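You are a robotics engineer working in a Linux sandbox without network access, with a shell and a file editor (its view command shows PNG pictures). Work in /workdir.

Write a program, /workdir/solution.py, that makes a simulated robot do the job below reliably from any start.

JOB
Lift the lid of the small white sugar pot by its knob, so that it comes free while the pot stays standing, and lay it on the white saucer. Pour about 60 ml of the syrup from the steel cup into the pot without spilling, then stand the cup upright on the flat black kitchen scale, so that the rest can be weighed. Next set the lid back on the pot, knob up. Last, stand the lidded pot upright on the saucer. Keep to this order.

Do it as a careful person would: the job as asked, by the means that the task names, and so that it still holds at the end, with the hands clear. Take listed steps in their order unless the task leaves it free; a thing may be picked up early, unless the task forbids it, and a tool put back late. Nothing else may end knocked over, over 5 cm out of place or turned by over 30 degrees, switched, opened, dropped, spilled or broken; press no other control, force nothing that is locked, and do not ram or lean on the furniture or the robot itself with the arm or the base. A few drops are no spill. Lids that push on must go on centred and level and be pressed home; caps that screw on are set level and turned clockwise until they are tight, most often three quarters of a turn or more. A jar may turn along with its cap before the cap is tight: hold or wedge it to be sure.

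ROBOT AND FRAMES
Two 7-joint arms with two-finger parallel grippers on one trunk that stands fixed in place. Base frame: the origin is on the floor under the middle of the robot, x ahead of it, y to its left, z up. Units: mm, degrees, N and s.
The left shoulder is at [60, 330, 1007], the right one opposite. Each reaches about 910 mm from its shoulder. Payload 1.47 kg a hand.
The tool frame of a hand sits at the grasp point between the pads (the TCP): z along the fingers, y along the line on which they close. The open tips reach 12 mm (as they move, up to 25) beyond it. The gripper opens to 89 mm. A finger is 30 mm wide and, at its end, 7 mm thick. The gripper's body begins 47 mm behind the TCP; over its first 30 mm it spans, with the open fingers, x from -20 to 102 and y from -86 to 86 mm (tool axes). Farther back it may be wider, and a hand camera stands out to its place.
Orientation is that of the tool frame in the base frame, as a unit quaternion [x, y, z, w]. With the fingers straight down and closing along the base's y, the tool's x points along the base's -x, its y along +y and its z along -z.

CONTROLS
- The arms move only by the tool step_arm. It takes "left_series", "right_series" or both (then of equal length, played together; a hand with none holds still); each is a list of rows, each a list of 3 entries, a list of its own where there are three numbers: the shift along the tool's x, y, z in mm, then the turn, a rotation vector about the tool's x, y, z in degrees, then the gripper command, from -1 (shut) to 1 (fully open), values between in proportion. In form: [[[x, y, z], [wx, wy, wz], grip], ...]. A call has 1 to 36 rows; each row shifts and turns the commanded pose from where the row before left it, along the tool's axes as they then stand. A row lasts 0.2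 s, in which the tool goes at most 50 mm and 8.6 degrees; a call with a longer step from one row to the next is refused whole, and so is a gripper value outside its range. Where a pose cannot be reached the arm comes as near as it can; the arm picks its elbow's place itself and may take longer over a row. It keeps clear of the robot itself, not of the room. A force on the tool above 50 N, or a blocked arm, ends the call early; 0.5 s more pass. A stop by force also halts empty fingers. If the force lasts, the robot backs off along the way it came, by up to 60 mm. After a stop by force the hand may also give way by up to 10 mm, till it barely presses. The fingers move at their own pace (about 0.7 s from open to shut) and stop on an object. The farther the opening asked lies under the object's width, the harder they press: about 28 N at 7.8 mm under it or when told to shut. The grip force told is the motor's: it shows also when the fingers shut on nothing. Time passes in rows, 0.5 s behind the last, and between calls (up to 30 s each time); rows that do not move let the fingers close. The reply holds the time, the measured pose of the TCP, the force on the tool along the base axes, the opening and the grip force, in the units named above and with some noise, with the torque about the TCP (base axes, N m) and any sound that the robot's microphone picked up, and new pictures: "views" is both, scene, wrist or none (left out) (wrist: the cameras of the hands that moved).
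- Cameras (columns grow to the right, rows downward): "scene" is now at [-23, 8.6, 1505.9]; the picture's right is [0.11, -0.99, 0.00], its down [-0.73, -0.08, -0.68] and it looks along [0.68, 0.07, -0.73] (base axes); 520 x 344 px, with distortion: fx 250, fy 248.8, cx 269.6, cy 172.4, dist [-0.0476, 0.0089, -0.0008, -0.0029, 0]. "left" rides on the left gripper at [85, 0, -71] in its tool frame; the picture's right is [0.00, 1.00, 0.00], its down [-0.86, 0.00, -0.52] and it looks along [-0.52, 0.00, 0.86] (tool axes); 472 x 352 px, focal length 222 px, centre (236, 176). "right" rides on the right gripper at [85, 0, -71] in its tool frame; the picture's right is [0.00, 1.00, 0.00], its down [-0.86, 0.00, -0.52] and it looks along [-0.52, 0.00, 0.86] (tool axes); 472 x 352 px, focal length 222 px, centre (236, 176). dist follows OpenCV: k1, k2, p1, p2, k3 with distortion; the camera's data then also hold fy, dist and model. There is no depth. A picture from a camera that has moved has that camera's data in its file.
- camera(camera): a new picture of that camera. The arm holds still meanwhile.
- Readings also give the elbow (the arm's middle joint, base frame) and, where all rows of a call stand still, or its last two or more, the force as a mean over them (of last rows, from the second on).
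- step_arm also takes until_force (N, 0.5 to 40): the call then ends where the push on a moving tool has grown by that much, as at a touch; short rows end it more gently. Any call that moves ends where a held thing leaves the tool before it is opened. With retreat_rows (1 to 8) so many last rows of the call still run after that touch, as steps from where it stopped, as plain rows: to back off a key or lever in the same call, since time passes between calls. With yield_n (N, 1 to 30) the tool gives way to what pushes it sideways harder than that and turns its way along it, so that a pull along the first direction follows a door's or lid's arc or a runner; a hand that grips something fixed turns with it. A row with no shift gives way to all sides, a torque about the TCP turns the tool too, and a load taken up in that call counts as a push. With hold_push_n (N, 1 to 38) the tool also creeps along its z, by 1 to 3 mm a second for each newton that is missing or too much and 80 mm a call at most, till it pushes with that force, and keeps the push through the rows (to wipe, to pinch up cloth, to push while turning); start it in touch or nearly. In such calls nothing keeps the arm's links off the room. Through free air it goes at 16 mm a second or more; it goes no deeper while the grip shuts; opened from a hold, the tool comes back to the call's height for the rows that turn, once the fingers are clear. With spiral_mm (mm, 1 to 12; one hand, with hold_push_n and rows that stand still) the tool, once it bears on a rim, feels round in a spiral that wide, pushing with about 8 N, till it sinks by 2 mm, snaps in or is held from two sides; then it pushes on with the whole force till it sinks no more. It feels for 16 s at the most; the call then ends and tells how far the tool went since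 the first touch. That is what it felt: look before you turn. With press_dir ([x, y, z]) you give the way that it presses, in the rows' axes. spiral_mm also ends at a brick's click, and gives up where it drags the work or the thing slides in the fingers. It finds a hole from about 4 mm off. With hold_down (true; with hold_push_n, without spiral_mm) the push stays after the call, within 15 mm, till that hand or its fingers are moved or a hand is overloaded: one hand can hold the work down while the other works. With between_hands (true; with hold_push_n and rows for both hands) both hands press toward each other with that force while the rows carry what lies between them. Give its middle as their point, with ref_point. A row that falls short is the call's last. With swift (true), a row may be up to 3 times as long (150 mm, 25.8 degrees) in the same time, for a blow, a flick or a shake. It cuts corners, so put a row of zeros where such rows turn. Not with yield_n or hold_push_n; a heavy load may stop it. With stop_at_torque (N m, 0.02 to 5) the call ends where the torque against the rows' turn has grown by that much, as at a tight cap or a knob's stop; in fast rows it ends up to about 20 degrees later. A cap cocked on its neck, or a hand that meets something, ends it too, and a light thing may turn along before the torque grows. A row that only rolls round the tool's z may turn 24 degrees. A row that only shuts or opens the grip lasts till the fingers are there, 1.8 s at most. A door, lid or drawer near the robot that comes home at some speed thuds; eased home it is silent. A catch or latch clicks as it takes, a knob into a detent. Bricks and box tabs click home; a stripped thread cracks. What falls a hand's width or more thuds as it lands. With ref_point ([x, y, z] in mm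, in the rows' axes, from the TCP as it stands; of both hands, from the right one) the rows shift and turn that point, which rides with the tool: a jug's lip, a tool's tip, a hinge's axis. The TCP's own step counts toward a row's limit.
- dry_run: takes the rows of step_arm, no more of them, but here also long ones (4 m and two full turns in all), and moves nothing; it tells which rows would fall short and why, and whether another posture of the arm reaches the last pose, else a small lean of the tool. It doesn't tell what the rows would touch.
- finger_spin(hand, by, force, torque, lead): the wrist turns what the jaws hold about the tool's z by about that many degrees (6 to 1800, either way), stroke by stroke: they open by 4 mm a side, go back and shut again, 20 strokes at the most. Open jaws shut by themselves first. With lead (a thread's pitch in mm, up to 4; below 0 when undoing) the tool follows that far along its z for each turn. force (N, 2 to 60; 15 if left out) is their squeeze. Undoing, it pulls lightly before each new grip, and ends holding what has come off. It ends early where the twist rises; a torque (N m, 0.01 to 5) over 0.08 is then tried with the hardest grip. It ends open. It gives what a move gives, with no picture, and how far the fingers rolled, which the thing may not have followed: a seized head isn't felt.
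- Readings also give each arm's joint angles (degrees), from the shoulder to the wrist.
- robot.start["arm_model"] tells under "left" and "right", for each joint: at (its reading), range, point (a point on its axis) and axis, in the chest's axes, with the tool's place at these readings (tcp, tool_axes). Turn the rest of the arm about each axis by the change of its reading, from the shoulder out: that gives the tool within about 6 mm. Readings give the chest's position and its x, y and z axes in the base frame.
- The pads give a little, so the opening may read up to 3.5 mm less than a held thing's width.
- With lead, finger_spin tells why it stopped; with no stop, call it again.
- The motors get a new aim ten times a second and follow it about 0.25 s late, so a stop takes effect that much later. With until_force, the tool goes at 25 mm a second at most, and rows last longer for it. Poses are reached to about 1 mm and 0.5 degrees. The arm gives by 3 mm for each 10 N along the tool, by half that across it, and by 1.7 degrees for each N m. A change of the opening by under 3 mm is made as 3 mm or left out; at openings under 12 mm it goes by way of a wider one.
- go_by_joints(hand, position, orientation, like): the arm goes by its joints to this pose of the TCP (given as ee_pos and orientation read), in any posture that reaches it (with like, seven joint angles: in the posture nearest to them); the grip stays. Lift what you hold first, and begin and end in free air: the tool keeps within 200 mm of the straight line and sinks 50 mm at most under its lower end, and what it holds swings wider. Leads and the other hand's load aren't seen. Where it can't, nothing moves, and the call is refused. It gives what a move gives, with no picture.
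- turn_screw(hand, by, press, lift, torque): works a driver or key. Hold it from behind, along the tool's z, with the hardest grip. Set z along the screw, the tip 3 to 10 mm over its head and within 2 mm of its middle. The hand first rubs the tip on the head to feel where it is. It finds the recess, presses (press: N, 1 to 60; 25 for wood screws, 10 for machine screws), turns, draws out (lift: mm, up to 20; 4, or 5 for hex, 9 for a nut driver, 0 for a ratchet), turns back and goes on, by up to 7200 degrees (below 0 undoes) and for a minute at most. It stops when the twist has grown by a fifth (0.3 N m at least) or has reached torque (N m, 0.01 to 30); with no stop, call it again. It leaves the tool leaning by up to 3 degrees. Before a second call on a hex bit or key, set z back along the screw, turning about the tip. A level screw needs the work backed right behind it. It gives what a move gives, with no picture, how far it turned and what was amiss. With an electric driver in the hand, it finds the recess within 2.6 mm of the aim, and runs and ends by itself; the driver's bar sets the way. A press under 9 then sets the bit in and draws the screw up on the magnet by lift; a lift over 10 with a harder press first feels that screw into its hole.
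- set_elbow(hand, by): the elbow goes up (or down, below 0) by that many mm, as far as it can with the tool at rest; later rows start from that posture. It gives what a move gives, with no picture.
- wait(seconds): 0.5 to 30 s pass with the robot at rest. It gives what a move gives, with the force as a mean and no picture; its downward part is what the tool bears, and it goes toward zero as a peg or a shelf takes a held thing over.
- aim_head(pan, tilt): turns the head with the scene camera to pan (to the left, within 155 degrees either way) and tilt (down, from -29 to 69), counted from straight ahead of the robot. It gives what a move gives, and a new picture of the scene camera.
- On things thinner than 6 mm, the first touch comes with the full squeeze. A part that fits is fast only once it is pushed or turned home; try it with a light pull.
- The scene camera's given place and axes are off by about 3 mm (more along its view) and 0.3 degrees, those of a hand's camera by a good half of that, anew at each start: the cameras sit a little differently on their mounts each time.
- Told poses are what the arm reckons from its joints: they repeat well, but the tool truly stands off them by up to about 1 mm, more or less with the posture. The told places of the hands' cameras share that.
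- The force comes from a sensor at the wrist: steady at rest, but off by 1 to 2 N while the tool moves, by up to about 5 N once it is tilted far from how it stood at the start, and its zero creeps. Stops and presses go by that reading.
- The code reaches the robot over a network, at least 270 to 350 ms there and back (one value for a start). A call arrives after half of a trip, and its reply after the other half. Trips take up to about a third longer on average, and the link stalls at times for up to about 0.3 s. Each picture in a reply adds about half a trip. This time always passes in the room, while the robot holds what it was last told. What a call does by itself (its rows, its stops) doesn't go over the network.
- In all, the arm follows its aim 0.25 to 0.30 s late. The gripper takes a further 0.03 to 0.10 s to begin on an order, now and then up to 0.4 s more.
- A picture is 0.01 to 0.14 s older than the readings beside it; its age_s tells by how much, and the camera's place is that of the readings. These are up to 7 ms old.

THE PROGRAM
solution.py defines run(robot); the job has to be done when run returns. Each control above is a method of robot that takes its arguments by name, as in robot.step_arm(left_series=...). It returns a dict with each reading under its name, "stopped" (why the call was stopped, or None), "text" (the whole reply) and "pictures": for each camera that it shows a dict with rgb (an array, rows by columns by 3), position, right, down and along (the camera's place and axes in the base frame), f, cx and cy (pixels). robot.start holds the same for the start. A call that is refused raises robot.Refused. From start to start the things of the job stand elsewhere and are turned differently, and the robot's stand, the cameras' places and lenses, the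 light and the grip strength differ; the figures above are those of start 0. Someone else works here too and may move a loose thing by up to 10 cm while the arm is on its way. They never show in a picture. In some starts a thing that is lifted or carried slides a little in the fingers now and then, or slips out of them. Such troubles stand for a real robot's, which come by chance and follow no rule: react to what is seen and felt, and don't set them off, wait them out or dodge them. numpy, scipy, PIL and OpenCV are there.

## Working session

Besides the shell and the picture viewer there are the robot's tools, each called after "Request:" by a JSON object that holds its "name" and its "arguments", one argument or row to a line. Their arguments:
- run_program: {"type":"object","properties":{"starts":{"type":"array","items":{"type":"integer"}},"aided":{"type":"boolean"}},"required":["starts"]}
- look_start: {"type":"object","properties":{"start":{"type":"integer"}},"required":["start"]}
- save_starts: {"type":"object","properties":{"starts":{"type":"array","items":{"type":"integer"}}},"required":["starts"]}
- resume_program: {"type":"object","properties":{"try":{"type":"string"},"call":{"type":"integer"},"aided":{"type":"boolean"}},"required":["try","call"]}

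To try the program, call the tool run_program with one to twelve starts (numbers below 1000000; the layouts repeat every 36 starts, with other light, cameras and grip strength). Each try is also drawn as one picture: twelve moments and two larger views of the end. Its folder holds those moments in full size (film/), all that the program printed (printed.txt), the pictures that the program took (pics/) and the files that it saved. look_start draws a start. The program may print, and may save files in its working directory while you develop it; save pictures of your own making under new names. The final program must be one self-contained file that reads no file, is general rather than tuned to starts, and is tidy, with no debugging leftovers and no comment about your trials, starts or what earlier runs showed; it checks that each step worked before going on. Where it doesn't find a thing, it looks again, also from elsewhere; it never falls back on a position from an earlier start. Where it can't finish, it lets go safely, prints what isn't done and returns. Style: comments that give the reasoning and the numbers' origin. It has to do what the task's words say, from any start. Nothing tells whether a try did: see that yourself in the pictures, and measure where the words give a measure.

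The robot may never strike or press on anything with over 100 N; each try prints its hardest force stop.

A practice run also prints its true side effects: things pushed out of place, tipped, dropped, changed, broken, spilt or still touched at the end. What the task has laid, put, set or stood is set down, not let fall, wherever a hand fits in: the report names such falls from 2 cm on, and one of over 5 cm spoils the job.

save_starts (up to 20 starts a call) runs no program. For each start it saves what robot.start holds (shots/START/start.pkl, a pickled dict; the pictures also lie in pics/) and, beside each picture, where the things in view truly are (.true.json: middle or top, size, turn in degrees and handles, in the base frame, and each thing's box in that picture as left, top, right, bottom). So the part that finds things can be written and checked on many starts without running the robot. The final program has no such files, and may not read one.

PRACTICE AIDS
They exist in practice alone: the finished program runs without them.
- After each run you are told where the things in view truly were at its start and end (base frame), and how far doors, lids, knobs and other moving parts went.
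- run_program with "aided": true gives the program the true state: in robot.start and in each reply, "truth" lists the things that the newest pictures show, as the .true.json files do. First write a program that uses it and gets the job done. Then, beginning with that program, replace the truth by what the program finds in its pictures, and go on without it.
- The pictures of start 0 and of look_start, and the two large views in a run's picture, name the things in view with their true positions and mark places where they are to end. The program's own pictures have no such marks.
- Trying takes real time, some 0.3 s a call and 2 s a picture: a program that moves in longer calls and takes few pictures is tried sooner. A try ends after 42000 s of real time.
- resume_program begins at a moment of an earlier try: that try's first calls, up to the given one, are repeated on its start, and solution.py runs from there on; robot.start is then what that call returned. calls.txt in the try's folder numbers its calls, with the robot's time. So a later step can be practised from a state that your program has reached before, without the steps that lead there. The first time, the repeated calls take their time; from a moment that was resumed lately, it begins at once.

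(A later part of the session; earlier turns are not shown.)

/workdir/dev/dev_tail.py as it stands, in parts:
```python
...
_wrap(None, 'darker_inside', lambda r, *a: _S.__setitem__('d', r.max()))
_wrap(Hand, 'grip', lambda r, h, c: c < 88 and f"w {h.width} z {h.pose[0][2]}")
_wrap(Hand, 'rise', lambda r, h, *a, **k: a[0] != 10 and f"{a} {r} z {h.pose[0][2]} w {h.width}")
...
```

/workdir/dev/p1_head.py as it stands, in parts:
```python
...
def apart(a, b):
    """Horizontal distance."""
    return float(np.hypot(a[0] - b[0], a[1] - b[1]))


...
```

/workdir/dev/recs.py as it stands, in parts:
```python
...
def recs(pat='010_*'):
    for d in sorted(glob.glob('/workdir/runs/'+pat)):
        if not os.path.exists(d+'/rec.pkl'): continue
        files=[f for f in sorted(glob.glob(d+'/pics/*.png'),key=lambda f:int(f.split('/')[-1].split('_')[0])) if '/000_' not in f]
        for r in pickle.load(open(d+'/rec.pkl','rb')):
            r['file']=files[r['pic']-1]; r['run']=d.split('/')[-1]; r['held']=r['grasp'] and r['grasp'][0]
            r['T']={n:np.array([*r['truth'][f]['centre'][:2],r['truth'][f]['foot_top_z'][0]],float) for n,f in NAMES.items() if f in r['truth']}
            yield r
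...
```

```bash
cd /workdir/runs && for s in 6036 78 44; do echo "== $s"; n=$(grep -n 'take .* pot' 039_start$s/dev.log | head -1 | cut -d: -f1); tail -n +$n 039_start$s/dev.log | cut -c1-170 | head -75; done | head -130
```

```text
== 6036
245s c120 p37 take left pot w 85.3 gf 26.8 pitch 25 spare 213 q [4.4, 6.7, 13.9, 118.8, -3.0, 29.6, 2.0] mount [ 2.3 -0.9 -1.8]
250s c121 p37 TROUBLE the pot slipped out of the fingers
Trouble: the pot slipped out of the fingers
251s c122 p37 STOP stopped in row 1 (left hand): the held thing left the tool; the commanded pose is now the measured one
251s c122 p37 grip w 79.9 z 966.6
258s c127 p38 MOVED pot [609.0, 150.0, 932.0] [537.0, 279.0, 932.0] tilt 0
258s c127 p38 MOVED lid [608.0, 150.0, 976.0] [535.0, 279.0, 976.0] tilt 0
258s c127 p38 spot pot off 3.6 [537.6 282.2 900.    0. ] sc 0.86 seen 9.00 T[537, 279, 900]t0 err 3.3
265s c131 p39 spot saucer off 0.3 [474.9 398.7 900.    0. ] sc 0.89 seen 1.00 T[476, 398, 900]t0 err 1.3
268s c134 p40 spot pot off 2.5 [535.7 280.6 900.    0. ] sc 0.86 seen 1.00 T[537, 279, 900]t0 err 2.0
270s c136 p41 spot pot off 0.3 [536.  280.5 900.    0. ] sc 0.63 seen 1.00 T[537, 279, 900]t0 err 1.9
274s c138 p42 spot pot off 0.3 [536.2 280.4 900.    0. ] sc 0.51 seen 0.63 T[537, 279, 900]t0 err 1.6
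278s c139 p42 grip w 84.8 z 955.4
279s c140 p42 take left pot w 84.8 gf 21.4 pitch 25 spare 304 q [6.8, -11.8, -1.0, 139.2, -0.5, 27.7, 0.6] mount [ 2.3 -0.9 -1.8]
281s c142 p43 find_held_lid shift [-2.3 -0.2 -2.1] sc 0.81 foot [533.4 280.6 967. ] w [84.8] T[534, 279, 969]t0
281s c142 p43 spot saucer off 1.8 [476.7 398.2 900.    0. ] sc 0.81 seen 0.25 T[476, 398, 900]t0 err 0.7
286s c143 p43 STOP stopped in row 13 (left hand): the held thing left the tool; the commanded pose is now the measured one
286s c143 p43 TROUBLE the pot slipped out of the fingers
Trouble: the pot slipped out of the fingers
287s c144 p43 grip w 79.1 z 993.5
294s c149 p44 MOVED saucer [476.0, 398.0, 910.0] [474.0, 395.0, 922.0] tilt 25
294s c149 p44 spot pot off 25.5 [493.6 352.6 904.1   0. ][ -1.4 -11.5] sc 0.71 seen 9.00 T[493, 345, 894]t11 err 7.6
302s c151 p45 spot pot off 0.4 [493.3 353.  904.6   0. ][ -1.1 -11.5] sc 0.71 seen 9.00 T[493, 345, 894]t11 err 8.0
309s c156 p46 spot saucer(other) off None [476.7 398.2 900.    0. ] sc 0.40 seen 1.00 T[474, 395, 873]t25 err 4.2
309s c156 p46 spot pot off 1.4 [491.9 349.8 908.5   0. ][-0.3 -9.7] sc 0.88 seen 9.00 T[493, 345, 894]t11 err 4.9
312s c158 p47 spot pot off 2.6 [495.7 353.2 909.8   0. ][ -1.4 -12. ] sc 0.81 seen 9.00 T[493, 345, 894]t11 err 8.6
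316s c160 p48 spot pot off 2.1 [495.5 354.8 906.7   0. ][ -3.2 -13.8] sc 0.67 seen 9.00 T[493, 345, 894]t11 err 10.1
326s c162 p48 grip w 20.0 z 1010.3
328s c163 p48 take left lid w 20.0 gf 28.5 pitch 31 spare 336 q [-5.3, -28.6, 10.3, 145.4, -17.8, 36.7, 16.5] mount [ 2.3 -0.9 -1.8]
338s c165 p48 lower lid over 1.3 dxy [0.5 0.8] F [-0.5, 0.8, 0.2] w 19.7
346s c170 p49 MOVED lid [492.0, 337.0, 981.0] [508.0, 211.0, 918.0] tilt 0
346s c170 p49 spot pot off 9.1 [498.  330.9 917.9  -2. ][-5.6 16.5] sc 0.61 seen 1.00 T[493, 344, 894]t11 err 14.0
351s c174 p50 spot saucer(other) off None [476.7 398.2 900.    0. ] sc 0.42 seen 1.00 T[474, 395, 873]t25 err 4.2
351s c174 p50 spot pot off 6.6 [494.5 336.5 916.4  -2. ][-5.  16.8] sc 0.64 seen 1.00 T[493, 344, 894]t11 err 7.6
354s c176 p51 spot pot off None [494.5 336.5 916.4  -2. ][-5.  16.8] sc 0.50 seen 1.00 T[493, 344, 894]t11 err 7.6
365s c181 p52 spot saucer(other) off None [476.7 398.2 900.    0. ] sc 0.39 seen 1.00 T[474, 395, 873]t25 err 4.2
365s c181 p52 spot pot off 0.8 [494.1 337.  916.5  -2. ][-4.5 17. ] sc 0.64 seen 1.00 T[493, 344, 894]t11 err 7.1
368s c183 p53 spot pot off None [494.1 337.  916.5  -2. ][-4.5 17. ] sc 0.48 seen 1.00 T[493, 344, 894]t11 err 7.1
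372s c185 p54 spot pot off None [494.1 337.  916.5  -2. ][-4.5 17. ] sc 0.36 seen 0.89 T[493, 344, 894]t11 err 7.1
376s c186 p54 grip w 75.3 z 984.2
378s c187 p54 STOP stopped in row 4 (left hand): the held thing left the tool; the commanded pose is now the measured one
378s c187 p54 TROUBLE the pot slipped out of the fingers
Trouble: the pot slipped out of the fingers
379s c188 p54 grip w 5.1 z 992.2
381s c189 p54 rise (np.float64(-59.788219900559625), 1.5) True z 989.9 w 5.1
392s c195 p55 MOVED pot [493.0, 344.0, 938.0] [461.0, 327.0, 935.0] tilt 6
392s c195 p55 spot saucer(other) off None [476.7 398.2 900.    0. ] sc 0.44 seen 1.00 T[475, 394, 882]t25 err 4.5
392s c195 p55 spot pot off 31.2 [463.7 328.1 917.4  -2. ][0.1 0.7] sc 0.67 seen 1.00 T[461, 327, 896]t6 err 2.9
394s c197 p56 spot saucer(other) off None [476.7 398.2 900.    0. ] sc 0.48 seen 0.58 T[475, 394, 882]t25 err 4.5
394s c197 p56 spot pot off 3.1 [460.2 326.1 917.4  -2. ][0.5 1.8] sc 0.63 seen 1.00 T[461, 327, 896]t6 err 1.2
401s c201 p57 spot saucer(other) off None [476.7 398.2 900.    0. ] sc 0.46 seen 0.48 T[475, 394, 882]t25 err 4.5
401s c201 p57 spot pot off 0.9 [460.2 327.  917.3  -2. ][0.1 0.3] sc 0.62 seen 1.00 T[461, 327, 896]t6 err 0.8
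404s c204 p58 spot saucer(other) off None [476.7 398.2 900.    0. ] sc 0.40 seen 0.78 T[475, 394, 882]t25 err 4.5
404s c204 p58 spot lid off 0.8 [507.4 212.4 900.    0. ] sc 0.87 seen 1.00 T[508, 211, 900]t0 err 1.5
407s c206 p59 spot lid off 0.3 [507.6 212.1 900.    0. ] sc 0.91 seen 1.00 T[508, 211, 900]t0 err 1.1
411s c208 p60 MOVED lid [508.0, 211.0, 918.0] [506.0, 119.0, 918.0] tilt 0
411s c208 p60 spot lid off 91.7 [506.8 120.4 900.    0. ] sc 0.84 seen 1.00 T[506, 119, 900]t0 err 1.6
418s c212 p61 spot lid off 0.6 [506.3 120.1 900.    0. ] sc 0.86 seen 1.00 T[506, 119, 900]t0 err 1.1
420s c214 p62 spot lid off 0.4 [506.4 119.7 900.    0. ] sc 0.91 seen 1.00 T[506, 119, 900]t0 err 0.9
424s c216 p63 spot lid off 0.4 [506.7 120.1 900.    0. ] sc 0.80 seen 1.00 T[506, 119, 900]t0 err 1.3
426s c217 p63 grip w 20.0 z 948.9
428s c218 p63 take left lid w 20.0 gf 28.2 pitch 25 spare 300 q [11.6, -10.0, 13.7, 138.4, 4.9, 26.4, -3.4] mount [ 2.3 -0.9 -1.8]
432s c220 p64 spot saucer(other) off None [476.7 398.2 900.    0. ] sc 0.26 seen 0.80 T[475, 394, 882]t25 err 4.5
432s c220 p64 spot pot off None [460.2 327.  917.3  -2. ][0.1 0.3] sc 0.40 seen 0.83 T[461, 327, 896]t6 err 0.8
436s c222 p65 spot saucer(other) off None [476.7 398.2 900.    0. ] sc 0.23 seen 1.00 T[475, 394, 882]t25 err 4.5
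436s c222 p65 spot pot off None [460.2 327.  917.3  -2. ][0.1 0.3] sc 0.40 seen 1.00 T[461, 327, 896]t6 err 0.8
439s c224 p66 spot saucer(other) off None [476.7 398.2 900.    0. ] sc 0.26 seen 1.00 T[475, 394, 882]t25 err 4.5
439s c224 p66 spot pot off None [460.2 327.  917.3  -2. ][0.1 0.3] sc 0.54 seen 1.00 T[461, 327, 896]t6 err 0.8
439s c224 p66 TROUBLE the pot isn't where it was
Trouble: the pot isn't where it was
455s c227 p66 lower lid over 0.3 dxy [0.1 0.4] F [-0.6, 1.5, 0.9] w 19.7
462s c232 p67 spot lid off 1.5 [479.7 191.6 900.    0. ] sc 0.86 seen 1.00 T[480, 191, 900]t0 err 0.7
469s c236 p68 spot saucer(other) off None [476.7 398.2 900.    0. ] sc 0.39 seen 1.00 T[475, 394, 882]t25 err 4.5
469s c236 p68 spot pot off 1.1 [459.3 327.9 917.3  -2. ][-0.1 -0.4] sc 0.63 seen 1.00 T[461, 327, 896]t6 err 2.0
472s c239 p69 spot lid off 0.2 [479.5 191.5 900.    0. ] sc 0.85 seen 1.00 T[480, 191, 900]t0 err 0.8
== 78
287s c149 p46 take left pot w 85.7 gf 16.6 pitch 25 spare 220 q [12.7, 5.3, 11.4, 120.6, -2.0, 29.3, 1.1] mount [0.2 0.2 0.4]
290s c151 p47 find_held_lid shift [-3.4  0.1 -0.8] sc 0.73 foot [613.  162.4 968.6] w [85.7] T[614, 162, 969]t0
290s c151 p47 spot saucer off 1.0 [679.6 280.8 900.    0. ] sc 0.92 seen 0.50 T[680, 280, 900]t0 err 0.9
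295s c152 p47 STOP stopped in row 15 (left hand): the held thing left the tool; the commanded pose is now the measured one
295s c152 p47 TROUBLE the pot slipped out of the fingers
Trouble: the pot slipped out of the fingers
296s c153 p47 grip w 79.5 z 987.9
303s c158 p48 spot pot off 9.5 [669.4 282.  906.6   0. ] sc 0.89 seen 1.00 T[670, 282, 906]t0 err 0.6
317s c163 p49 spot pot off 0.7 [670.  282.  906.5   0. ] sc 0.92 seen 1.00 T[670, 282, 906]t0 err 0.1
320s c165 p50 spot pot off 0.6 [669.5 282.1 906.6   0. ] sc 0.60 seen 1.00 T[670, 282, 906]t0 err 0.6
324s c167 p51 spot pot off 0.4 [669.1 282.1 906.7   0. ] sc 0.56 seen 0.61 T[670, 282, 906]t0 err 0.9
328s c168 p51 grip w 84.8 z 961.7
329s c169 p51 take left pot w 84.8 gf 17.1 pitch 25 spare 181 q [2.5, 11.8, 2.1, 110.9, -1.1, 32.0, 0.6] mount [0.2 0.2 0.4]
331s c171 p52 find_held_lid shift [ 0.2  0.3 -1. ] sc 0.80 foot [669.3 282.1 988.1] w [84.8] T[670, 282, 988]t0
331s c171 p52 spot saucer off 0.7 [679.  280.3 900.    0. ] sc 0.96 seen 0.50 T[680, 280, 900]t0 err 1.0
333s c173 p53 spot saucer off 0.2 [679.3 280.3 900.    0. ] sc 0.96 seen 0.54 T[680, 280, 900]t0 err 0.8
333s c173 p53 find_held_lid shift [-0.1  0.8 -0.5] sc 0.81 foot [659.3 282.3 989.3] w [84.8] T[660, 282, 990]t0
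340s c175 p53 lower pot over 0.6 dxy [-0.3  0. ] F [-0.9, 0.4, -1.6] w 84.8
347s c179 p54 spot saucer off 1.2 [680.5 280.1 900.    0. ] sc 0.93 seen 1.00 T[680, 280, 900]t0 err 0.5
347s c179 p54 spot pot off 1.3 [680.3 279.4 905.1   0. ] sc 0.91 seen 1.00 T[680, 279, 906]t0 err 0.5
Done, with about 58 ml poured.
== 44
216s c110 p35 take left pot w 85.2 gf 16.6 pitch 25 spare 173 q [-8.8, 14.4, 13.7, 108.9, -6.2, 32.4, 4.5] mount [ 0.2  1.5 -1.8]
220s c112 p36 find_held_lid shift [ 0.1 -0.8  0. ] sc 0.89 foot [705.6 440.1 968.4] w [85.2] T[705, 443, 968]t0
220s c112 p36 spot saucer off 1.3 [729.1 575.4 900.    0. ] sc 0.91 seen 0.59 T[728, 576, 900]t0 err 1.3
225s c114 p37 spot saucer off 0.9 [729.4 574.5 900.    0. ] sc 0.94 seen 0.55 T[728, 576, 900]t0 err 2.0
225s c114 p37 find_held_lid shift [0.1 0.1 1. ] sc 0.92 foot [710.6 568.7 990.6] w [85.2] T[710, 571, 990]t1
229s c116 p37 STOP stopped in row 5 (left hand): the held thing left the tool; the commanded pose is now the measured one
229s c116 p37 TROUBLE the pot slipped out of the fingers
Trouble: the pot slipped out of the fingers
230s c117 p37 grip w 79.2 z 981.4
237s c122 p38 spot pot off 3.2 [733.7 576.4 905.8   0. ] sc 0.83 seen 9.00 T[732, 578, 906]t0 err 2.4
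245s c127 p39 spot pot off 1.5 [732.7 575.3 905.5   0. ] sc 0.82 seen 1.00 T[732, 578, 906]t0 err 2.8
248s c129 p40 spot pot off 0.8 [732.1 574.8 905.4   0. ] sc 0.70 seen 1.00 T[732, 578, 906]t0 err 3.2
251s c131 p41 spot pot off 0.5 [731.6 575.  905.4   0. ] sc 0.65 seen 0.63 T[732, 578, 906]t0 err 3.1
254s c132 p41 grip w 85.6 z 960.9
256s c133 p41 take left pot w 83.6 gf 16.5 pitch 25 spare 81 q [-23.0, 32.3, 4.0, 81.0, -3.3, 41.7, 1.9] mount [ 0.2  1.5 -1.8]
258s c134 p41 STOP stopped in row 2 (left hand): the held thing left the tool; the commanded pose is now the measured one
258s c134 p41 TROUBLE the pot slipped out of the fingers
Trouble: the pot slipped out of the fingers
260s c135 p41 grip w 78.0 z 983.0
266s c140 p42 MOVED pot [732.0, 578.0, 939.0] [738.0, 580.0, 939.0] tilt 0
266s c140 p42 MOVED lid [732.0, 577.0, 982.0] [740.0, 581.0, 982.0] tilt 0
266s c140 p42 spot pot off 8.5 [737.9 577.9 913.2   0. ][1.1 0. ] sc 0.86 seen 9.00 T[738, 580, 906]t0 err 2.1
274s c145 p43 spot pot off 1.3 [740.7 579.6 907.    0. ] sc 0.86 seen 9.00 T[738, 580, 906]t0 err 2.7
277s c147 p44 spot pot off 1.1 [740.8 578.6 906.9   0. ] sc 0.71 seen 1.00 T[738, 580, 906]t0 err 3.1
280s c149 p45 spot pot off 0.2 [740.7 578.4 906.9   0. ] sc 0.71 seen 0.67 T[738, 580, 906]t0 err 3.1
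283s c150 p45 grip w 85.2 z 963.1
284s c151 p45 take left pot w 85.2 gf 16.5 pitch 25 spare 72 q [-23.1, 34.4, 4.3, 77.5, -3.8, 43.2, 2.2] mount [ 0.2  1.5 -1.8]
286s c153 p46 find_held_lid shift [ 0.  -1.3 -0.8] sc 0.91 foot [740.9 577.  988.7] w [85.2] T[740, 580, 988]t0
286s c153 p46 spot saucer off 0.4 [729.8 574.3 900.    0. ] sc 0.89 seen 0.41 T[728, 576, 900]t0 err 2.4
288s c155 p47 spot saucer off 0.5 [729.3 574.1 900.    0. ] sc 0.96 seen 0.55 T[728, 576, 900]t0 err 2.2
288s c155 p47 find_held_lid shift [ 0.4  0.5 -0.2] sc 0.94 foot [710.5 567.9 990.2] w [85.2] T[710, 570, 990]t0
```

```bash
cd /workdir/runs && for s in 6036 78 44 47 70; do echo "== $s"; grep -E ' w (7[6-9]|8[0-6])' 039_start$s/q.log | sed 's/ q \[[^]]*\]//' | tr '\n' ';' | cut -c1-1800; echo; done
```

```text
== 6036
c119 l [614, 150, 955] w 85.3 F [-0.6, 0.2, 0.4];c120 l [615, 150, 966] w 85.3 F [0.1, 0.2, -2.9];c121 l [543, 281, 966] w 79.9 F [-0.2, 0.2, -2.8];c122 l [543, 281, 967] w 79.9 F [-0.2, 1.0, 0.9];c139 l [541, 280, 955] w 84.8 F [0.2, 0.0, 0.1];c140 l [541, 281, 966] w 84.8 F [-0.3, 0.6, -3.6];c141 l [540, 282, 967] w 84.8 F [-0.5, 0.7, -3.4];c143 l [485, 362, 994] w 79.1 F [-0.5, 0.5, 1.2];c144 l [485, 362, 994] w 79.1 F [-0.6, 0.3, 1.6];

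== 78
c148 l [586, 98, 956] w 85.7 F [-1.1, 0.7, 0.5];c149 l [586, 97, 965] w 85.7 F [-0.3, 0.3, -3.4];c150 l [620, 162, 967] w 85.7 F [-0.7, 0.0, -3.4];c152 l [668, 282, 988] w 79.2 F [-0.6, 0.0, 0.2];c153 l [667, 281, 988] w 79.5 F [-0.7, 0.1, 0.1];c168 l [673, 282, 962] w 84.8 F [-0.5, 0.2, 0.3];c169 l [673, 282, 972] w 84.8 F [-0.1, 0.0, -3.3];c170 l [674, 282, 986] w 84.8 F [-0.3, 0.3, -3.6];c172 l [664, 281, 988] w 84.8 F [-0.6, 0.3, -3.1];c174 l [684, 279, 987] w 84.8 F [-0.3, 0.1, -3.3];c175 l [684, 279, 962] w 84.8 F [-0.9, 0.4, -1.6];

== 44
c109 l [682, 286, 955] w 85.2 F [-0.5, 1.5, -0.3];c110 l [683, 287, 965] w 85.2 F [0.5, -0.2, -4.0];c111 l [709, 442, 966] w 85.2 F [0.4, -0.5, -4.1];c113 l [714, 571, 987] w 85.2 F [0.4, 0.0, -4.1];c115 l [733, 576, 987] w 85.2 F [0.7, -0.1, -4.0];c116 l [733, 577, 981] w 79.2 F [0.3, -0.6, -0.3];c117 l [733, 576, 981] w 79.2 F [0.2, -0.3, -0.1];c132 l [735, 577, 961] w 85.6 F [0.6, -0.4, -0.5];c133 l [736, 577, 972] w 83.6 F [-0.2, -0.5, -1.5];c134 l [735, 577, 983] w 78.0 F [0.5, -0.5, -4.0];c135 l [735, 577, 983] w 78.0 F [0.4, -0.5, -3.9];c150 l [744, 580, 963] w 85.2 F [0.1, -0.2, -0.4];c151 l [744, 580, 973] w 85.2 F [0.5, -0.6, -4.3];c152 l [744, 579, 988] w 85.2 F [0.3, -0.2, -4.0];c154 l [714, 570, 989] w 85.2 F [0.7, -0.4, -3.8];c156 l [732, 577, 989] w 85.2 F [0.2, -0.4, -3.8];c157 l [733, 576, 963] w 85.2 F [0.4, -0.4, -1.7];

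== 47
c125 l [687, 22, 955] w 85.5 F [0.8, -0.7, -0.6];c126 l [688, 22, 965] w 85.5 F [0.6, 1.1, -4.1];c127 l [624, 133, 967] w 79.5 F [0.6, -1.3, 1.4];c128 l [624, 133, 967] w 79.2 F [0.7, -0.1, 0.2];c191 r [633, 134, 956] w 85.3 F [0.8, 0.0, 0.2];c192 r [633, 134, 967] w 85.3 F [0.6, 0.4, -3.2];c193 r [627, 143, 966] w 85.3 F [-0.1, 0.0, -3.5];c195 r [627, 142, 966] w 85.3 F [0.2, 0.2, -3.2] set_elbow;c196 r [544, 240, 989] w 84.7 F [0.2, 0.1, -3.1];c198 r [556, 256, 989] w 84.7 F [0.2, 0.1, -3.1];c199 r [556, 256, 966] w 83.2 F [0.2, 0.4, -1.3];

== 70
c110 l [326, 464, 956] w 85.6 F [0.2, 0.2, 0.4];c111 l [326, 465, 966] w 85.6 F [0.6, 0.3, -3.2];c112 l [279, 498, 968] w 80.0 F [2.0, -1.3, 2.9];c113 l [279, 498, 967] w 79.7 F [0.9, -0.8, 0.7];c130 l [282, 497, 957] w 84.9 F [-0.5, 1.1, 2.9];c131 l [283, 497, 966] w 84.9 F [0.5, 0.1, -3.1];c132 l [248, 523, 967] w 84.9 F [0.3, 0.1, -2.8];c134 l [131, 581, 989] w 84.9 F [0.5, 0.1, -2.8];c136 l [139, 601, 989] w 84.9 F [0.2, 0.1, -2.6];c137 l [139, 602, 963] w 84.9 F [0.4, 0.5, -1.6];
```

```bash
cd /workdir/dev && cp p4_arm.py p4_v29.py && cp p5_job.py p5_v29.py && cp p4_v28.py p4_arm.py && cp p5_v28.py p5_job.py && cp solution_v27.py ../solution.py && sed -i 's/lambda r, h, c: c < 88 and/lambda r, h, c: c < 0.9 and/' dev_tail.py && cat recs.py pics.py mkresume.py && ls ../runs | tail -25 && python3 pics.py 3 039_start6036:44,49,50,53,54,57
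```

```text
import glob,pickle,os
from vt import *
exec(open('/workdir/dev/p1_head.py').read()+open('/workdir/dev/p2_see.py').read()+open('/workdir/dev/p3_cup.py').read())
np.set_printoptions(precision=1,suppress=True,linewidth=200)
NAMES={'pot': 'sugar bowl', 'lid': 'sugar bowl lid', 'cup': 'steel grounds cup', 'saucer': 'saucer', 'scale': 'kitchen scale'}
def recs(pat='010_*'):
    for d in sorted(glob.glob('/workdir/runs/'+pat)):
        if not os.path.exists(d+'/rec.pkl'): continue
        files=[f for f in sorted(glob.glob(d+'/pics/*.png'),key=lambda f:int(f.split('/')[-1].split('_')[0])) if '/000_' not in f]
        for r in pickle.load(open(d+'/rec.pkl','rb')):
            r['file']=files[r['pic']-1]; r['run']=d.split('/')[-1]; r['held']=r['grasp'] and r['grasp'][0]
            r['T']={n:np.array([*r['truth'][f]['centre'][:2],r['truth'][f]['foot_top_z'][0]],float) for n,f in NAMES.items() if f in r['truth']}
            yield r
def view(r,mask=True):
    v=View(load(r['file']),r['width'],r['mount'])
    if mask and r['grasp']: v.hide(r['grasp'][3])
    return v
def draw(v,sh,pose,col=(0,255,0),im=None,s=4):
    if im is None: im=cv2.resize(v.picture['rgb'],None,fx=s,fy=s,interpolation=cv2.INTER_CUBIC)
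    P,T,W=sh.outline(v,pose[None])
    for (x,y),w in zip(v.project(P[0])*s,W[0]):
        if w: cv2.circle(im,(int(x),int(y)),2,col,-1)
    return im
def crop(v,im,pose,h,s=4,r=300):
    x,y=np.clip((v.project(pose[:3]+h*UP)*s).astype(int),0,[472*s,352*s]); im=np.pad(im,((r,r),(r,r),(0,0))); return im[y:y+2*r,x:x+2*r]
from recs import *
import sys
ims=[]
for a in sys.argv[2:]:
    run,ns=a.split(':')
    files=[f for f in sorted(glob.glob(f'/workdir/runs/{run}/pics/*.png'),key=lambda f:int(f.split('/')[-1].split('_')[0])) if '/000_' not in f]
    for n in ns.split(','):
        im=cv2.resize(load(files[int(n)-1])['rgb'],(566,422),interpolation=cv2.INTER_CUBIC); cv2.putText(im,run[4:]+' p'+n,(5,20),0,.6,(0,255,0),2); ims.append(im)
c=int(sys.argv[1])
while len(ims)%c: ims.append(0*ims[0])
save(np.vstack([np.hstack(ims[i:i+c]) for i in range(0,len(ims),c)]))
# usage: mkresume.py run pic side heldname  -> appends a work() override to the dev build
import sys,pickle,numpy as np
run,pic,side,held=sys.argv[1],int(sys.argv[2]),sys.argv[3],sys.argv[4]
R=pickle.load(open(f'/workdir/runs/{run}/rec.pkl','rb')); r=[r for r in R if r['pic']==pic][0]
st=pickle.load(open('/workdir/shots/0/start.pkl','rb'))
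poses={k:v.tolist() for k,v in r['poses'].items()}
mounts={x['side']:x['mount'].tolist() for x in R}
open('/workdir/solution.py','a').write(f'''
_hi = Hand.__init__
def _hinit(s, robot, side):
    robot.start.setdefault("arm_model", {st['arm_model']!r}); _hi(s, robot, side)
    s.mount_error = np.array({mounts!r}[side]); s.mount_views = [0] * 4
Hand.__init__ = _hinit
def _work(s):
    s.things.poses = {{k: np.array(v) for k, v in {poses!r}.items()}}
    h = s.hands[{int(side=='right')}]; s.hands[{int(side!='right')}].parked = True; h.command = -1.0
    if "{held}" == "pot":
        h.grasp = pot_grasp({round(np.degrees(np.arccos(-r['pose'][1][2,2])))}); h.tare = 0.2; h.slipped = True
        s.taken_from = s.things.poses.pop("pot")[:3]
        s.succeeds(lambda: s.free_hand(h)); s.succeeds(h.park)
    else:
        h.command = 1.0; s.things.shapes["pot"] = OPEN_POT; s.things.fallen = {{"pot", "lid"}}; s.things.poses["pot"] = level([642.6, 344.1, 900])
        s.look_at(h, "pot"); s.look_at(h, "lid"); h.park()
    print(s.attempt(s.pot_to_saucer))
    for h in s.hands: s.succeeds(h.park)
Job.work = _work
''')
027_start233
027_start234
027_start235
028_start228
029_start228
030_start228
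031_start84
032_start84
033_start84
034_start84
035_start84
036_start84
037_start228
038_start228
038_start63
039_start213
039_start228
039_start44
039_start47
039_start58
039_start6036
039_start63
039_start70
039_start78
039_start87
```

View /tmp/a.png

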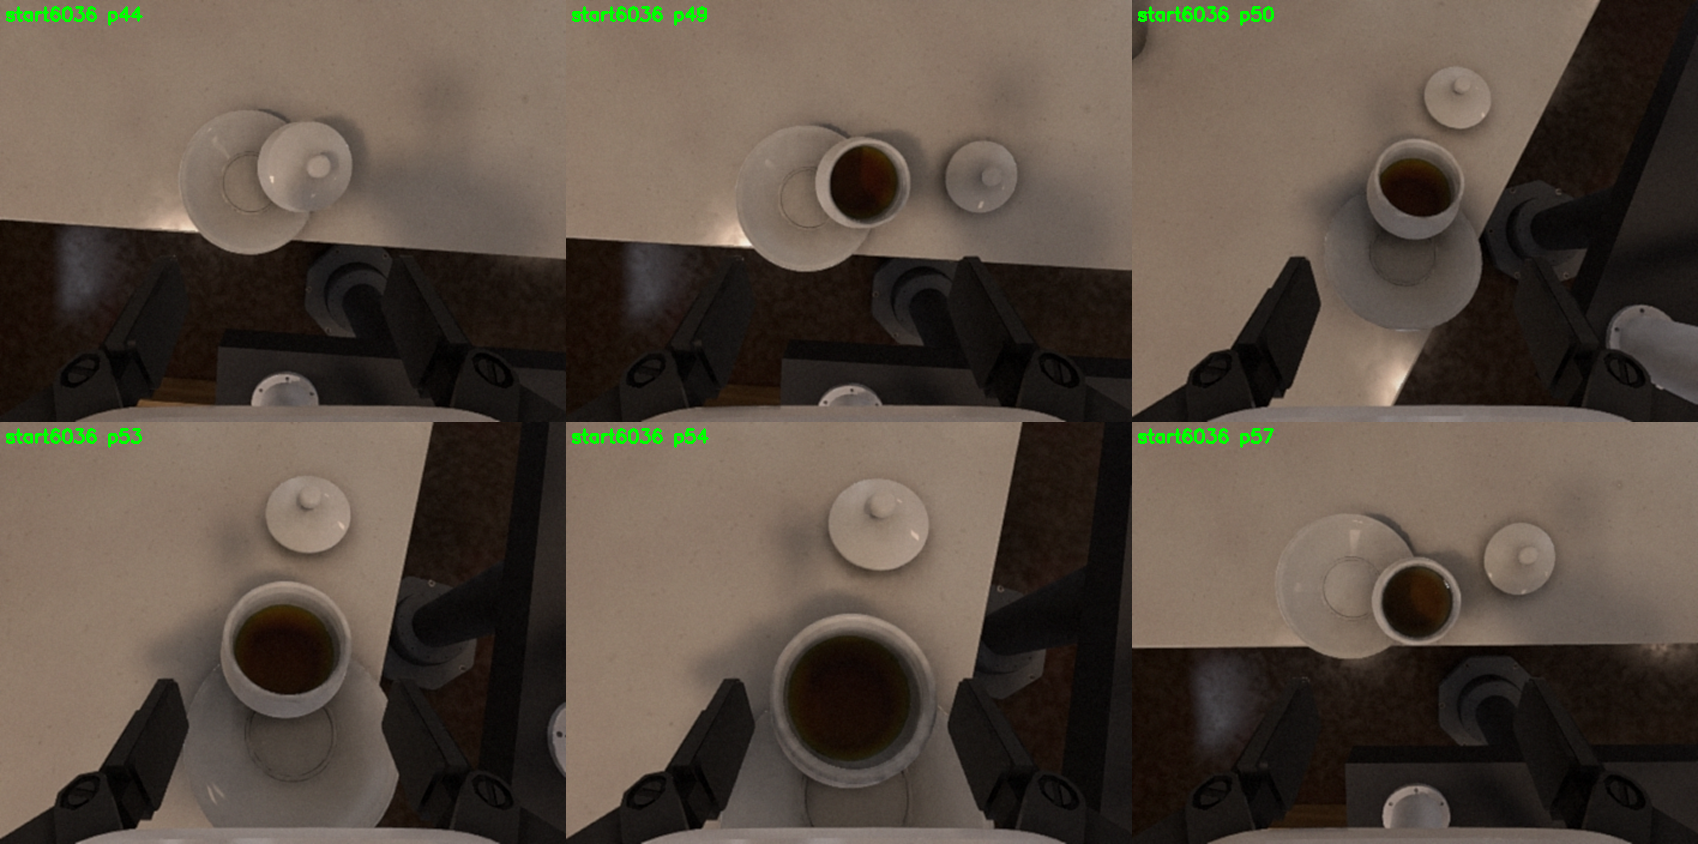

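```bash
cd /workdir/dev && cat > t27.py <<'E'
from recs import *
for pat in ('016_start63','01[789]_*','020_*','03[0-7]_*','039_start6036'):
    last=None
    for r in recs(pat):
        t=r['truth'].get('sugar bowl'); s=r['truth'].get('saucer')
        if t and s and r['held']!='pot' and (t['tilt']>2 or s['tilt']>2):
            key=(r['run'],tuple(t['centre']),r['open'])
            if key!=last:
                l=r['truth'].get('sugar bowl lid',{})
                print(r['run'],r['pic'],'open' if r['open'] else 'lidded','pot',t['centre'],'tilt',t['tilt'],'d',round(apart(t['centre'],r['poses']['saucer'])),'saucer',s['centre'],s['tilt'],'known',r['poses']['saucer'][:2],'lid',l.get('centre'),l.get('tilt'))
            last=key
E
python3 t27.py
```

```text
016_start63 37 open pot [645.0, 326.0, 941.0] tilt 25 d 104 saucer [651.0, 433.0, 910.0] 0 known [647.6 430.3] lid [671.0, 174.0, 918.0] 0
016_start63 46 open pot [654.0, 326.0, 941.0] tilt 23 d 104 saucer [651.0, 433.0, 910.0] 0 known [647.6 430.3] lid [568.0, 327.0, 983.0] 0
016_start63 47 open pot [686.0, 315.0, 941.0] tilt 60 d 122 saucer [651.0, 433.0, 910.0] 0 known [647.6 430.3] lid [580.0, 326.0, 995.0] 15
017_start63 2 open pot [644.0, 336.0, 937.0] tilt 10 d 94 saucer [651.0, 429.0, 919.0] 17 known [647.6 430.3] lid [628.0, 182.0, 918.0] 0
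017_start63 17 open pot [643.0, 340.0, 934.0] tilt 3 d 90 saucer [650.0, 426.0, 922.0] 25 known [647.6 430.3] lid [573.0, 328.0, 995.0] 0
017_start63 18 lidded pot [643.0, 340.0, 934.0] tilt 3 d 90 saucer [650.0, 426.0, 922.0] 25 known [647.6 430.3] lid [642.0, 339.0, 977.0] 3
018_start63 1 open pot [639.0, 327.0, 941.0] tilt 24 d 104 saucer [651.0, 433.0, 910.0] 0 known [647.6 430.3] lid [671.0, 176.0, 918.0] 0
018_start63 19 open pot [639.0, 326.0, 941.0] tilt 24 d 105 saucer [651.0, 433.0, 910.0] 0 known [647.6 430.3] lid [564.0, 340.0, 1007.0] 1
018_start63 21 open pot [639.0, 325.0, 941.0] tilt 23 d 106 saucer [651.0, 433.0, 910.0] 0 known [647.6 430.3] lid [563.0, 338.0, 1006.0] 1
018_start63 22 open pot [638.0, 324.0, 941.0] tilt 23 d 107 saucer [651.0, 433.0, 910.0] 0 known [647.6 430.3] lid [564.0, 337.0, 1006.0] 1
018_start63 23 open pot [638.0, 323.0, 940.0] tilt 22 d 108 saucer [651.0, 433.0, 910.0] 0 known [647.6 430.3] lid [620.0, 200.0, 918.0] 0
019_start63 1 open pot [639.0, 327.0, 941.0] tilt 24 d 104 saucer [651.0, 433.0, 910.0] 0 known [647.6 430.3] lid [671.0, 176.0, 918.0] 0
019_start63 7 open pot [638.0, 324.0, 941.0] tilt 22 d 107 saucer [651.0, 433.0, 910.0] 0 known [647.6 430.3] lid [671.0, 176.0, 918.0] 0
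020_start63 1 open pot [639.0, 327.0, 941.0] tilt 24 d 104 saucer [651.0, 433.0, 910.0] 0 known [647.6 430.3] lid [671.0, 176.0, 918.0] 0
034_start84 1 lidded pot [749.0, 147.0, 935.0] tilt 4 d 85 saucer [790.0, 213.0, 922.0] 25 known [790. 221.] lid [762.0, 163.0, 987.0] 4
034_start84 5 lidded pot [751.0, 146.0, 936.0] tilt 7 d 80 saucer [792.0, 213.0, 922.0] 24 known [795.3 212.4] lid [768.0, 160.0, 987.0] 7
034_start84 6 lidded pot [749.0, 147.0, 934.0] tilt 4 d 80 saucer [790.0, 213.0, 922.0] 25 known [795.3 212.4] lid [763.0, 162.0, 986.0] 4
034_start84 8 lidded pot [751.0, 145.0, 936.0] tilt 7 d 81 saucer [792.0, 213.0, 922.0] 24 known [795.3 212.4] lid [767.0, 157.0, 987.0] 7
034_start84 9 lidded pot [749.0, 146.0, 934.0] tilt 4 d 81 saucer [790.0, 213.0, 922.0] 25 known [795.3 212.4] lid [763.0, 160.0, 986.0] 4
034_start84 11 lidded pot [751.0, 144.0, 936.0] tilt 8 d 82 saucer [792.0, 213.0, 922.0] 23 known [795.3 212.4] lid [770.0, 153.0, 987.0] 8
034_start84 12 lidded pot [749.0, 146.0, 934.0] tilt 4 d 81 saucer [790.0, 213.0, 922.0] 25 known [795.3 212.4] lid [764.0, 158.0, 986.0] 4
034_start84 14 lidded pot [750.0, 143.0, 936.0] tilt 8 d 83 saucer [792.0, 213.0, 921.0] 23 known [795.3 212.4] lid [769.0, 151.0, 987.0] 8
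034_start84 15 lidded pot [749.0, 146.0, 934.0] tilt 4 d 81 saucer [790.0, 213.0, 922.0] 25 known [795.3 212.4] lid [765.0, 156.0, 986.0] 4
034_start84 18 open pot [749.0, 146.0, 934.0] tilt 4 d 81 saucer [790.0, 213.0, 922.0] 25 known [795.3 212.4] lid [732.0, 36.0, 918.0] 0
034_start84 26 open pot [759.0, 125.0, 938.0] tilt 12 d 95 saucer [784.0, 218.0, 917.0] 14 known [795.3 212.4] lid [732.0, 36.0, 918.0] 0
034_start84 38 open pot [763.0, 135.0, 934.0] tilt 3 d 84 saucer [784.0, 217.0, 922.0] 25 known [795.3 212.4] lid [732.0, 37.0, 918.0] 0
034_start84 44 open pot [776.0, 169.0, 937.0] tilt 8 d 48 saucer [785.0, 224.0, 922.0] 25 known [795.3 212.4] lid [732.0, 37.0, 918.0] 0
035_start84 1 lidded pot [742.0, 141.0, 934.0] tilt 3 d 93 saucer [790.0, 216.0, 922.0] 25 known [790. 221.] lid [842.0, 27.0, 920.0] 138
039_start6036 44 lidded pot [493.0, 345.0, 938.0] tilt 11 d 56 saucer [474.0, 395.0, 922.0] 25 known [476.7 398.2] lid [492.0, 337.0, 981.0] 11
039_start6036 49 open pot [493.0, 344.0, 938.0] tilt 11 d 57 saucer [474.0, 395.0, 922.0] 25 known [476.7 398.2] lid [508.0, 211.0, 918.0] 0
039_start6036 55 open pot [461.0, 327.0, 935.0] tilt 6 d 73 saucer [475.0, 394.0, 922.0] 25 known [476.7 398.2] lid [508.0, 211.0, 918.0] 0
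```

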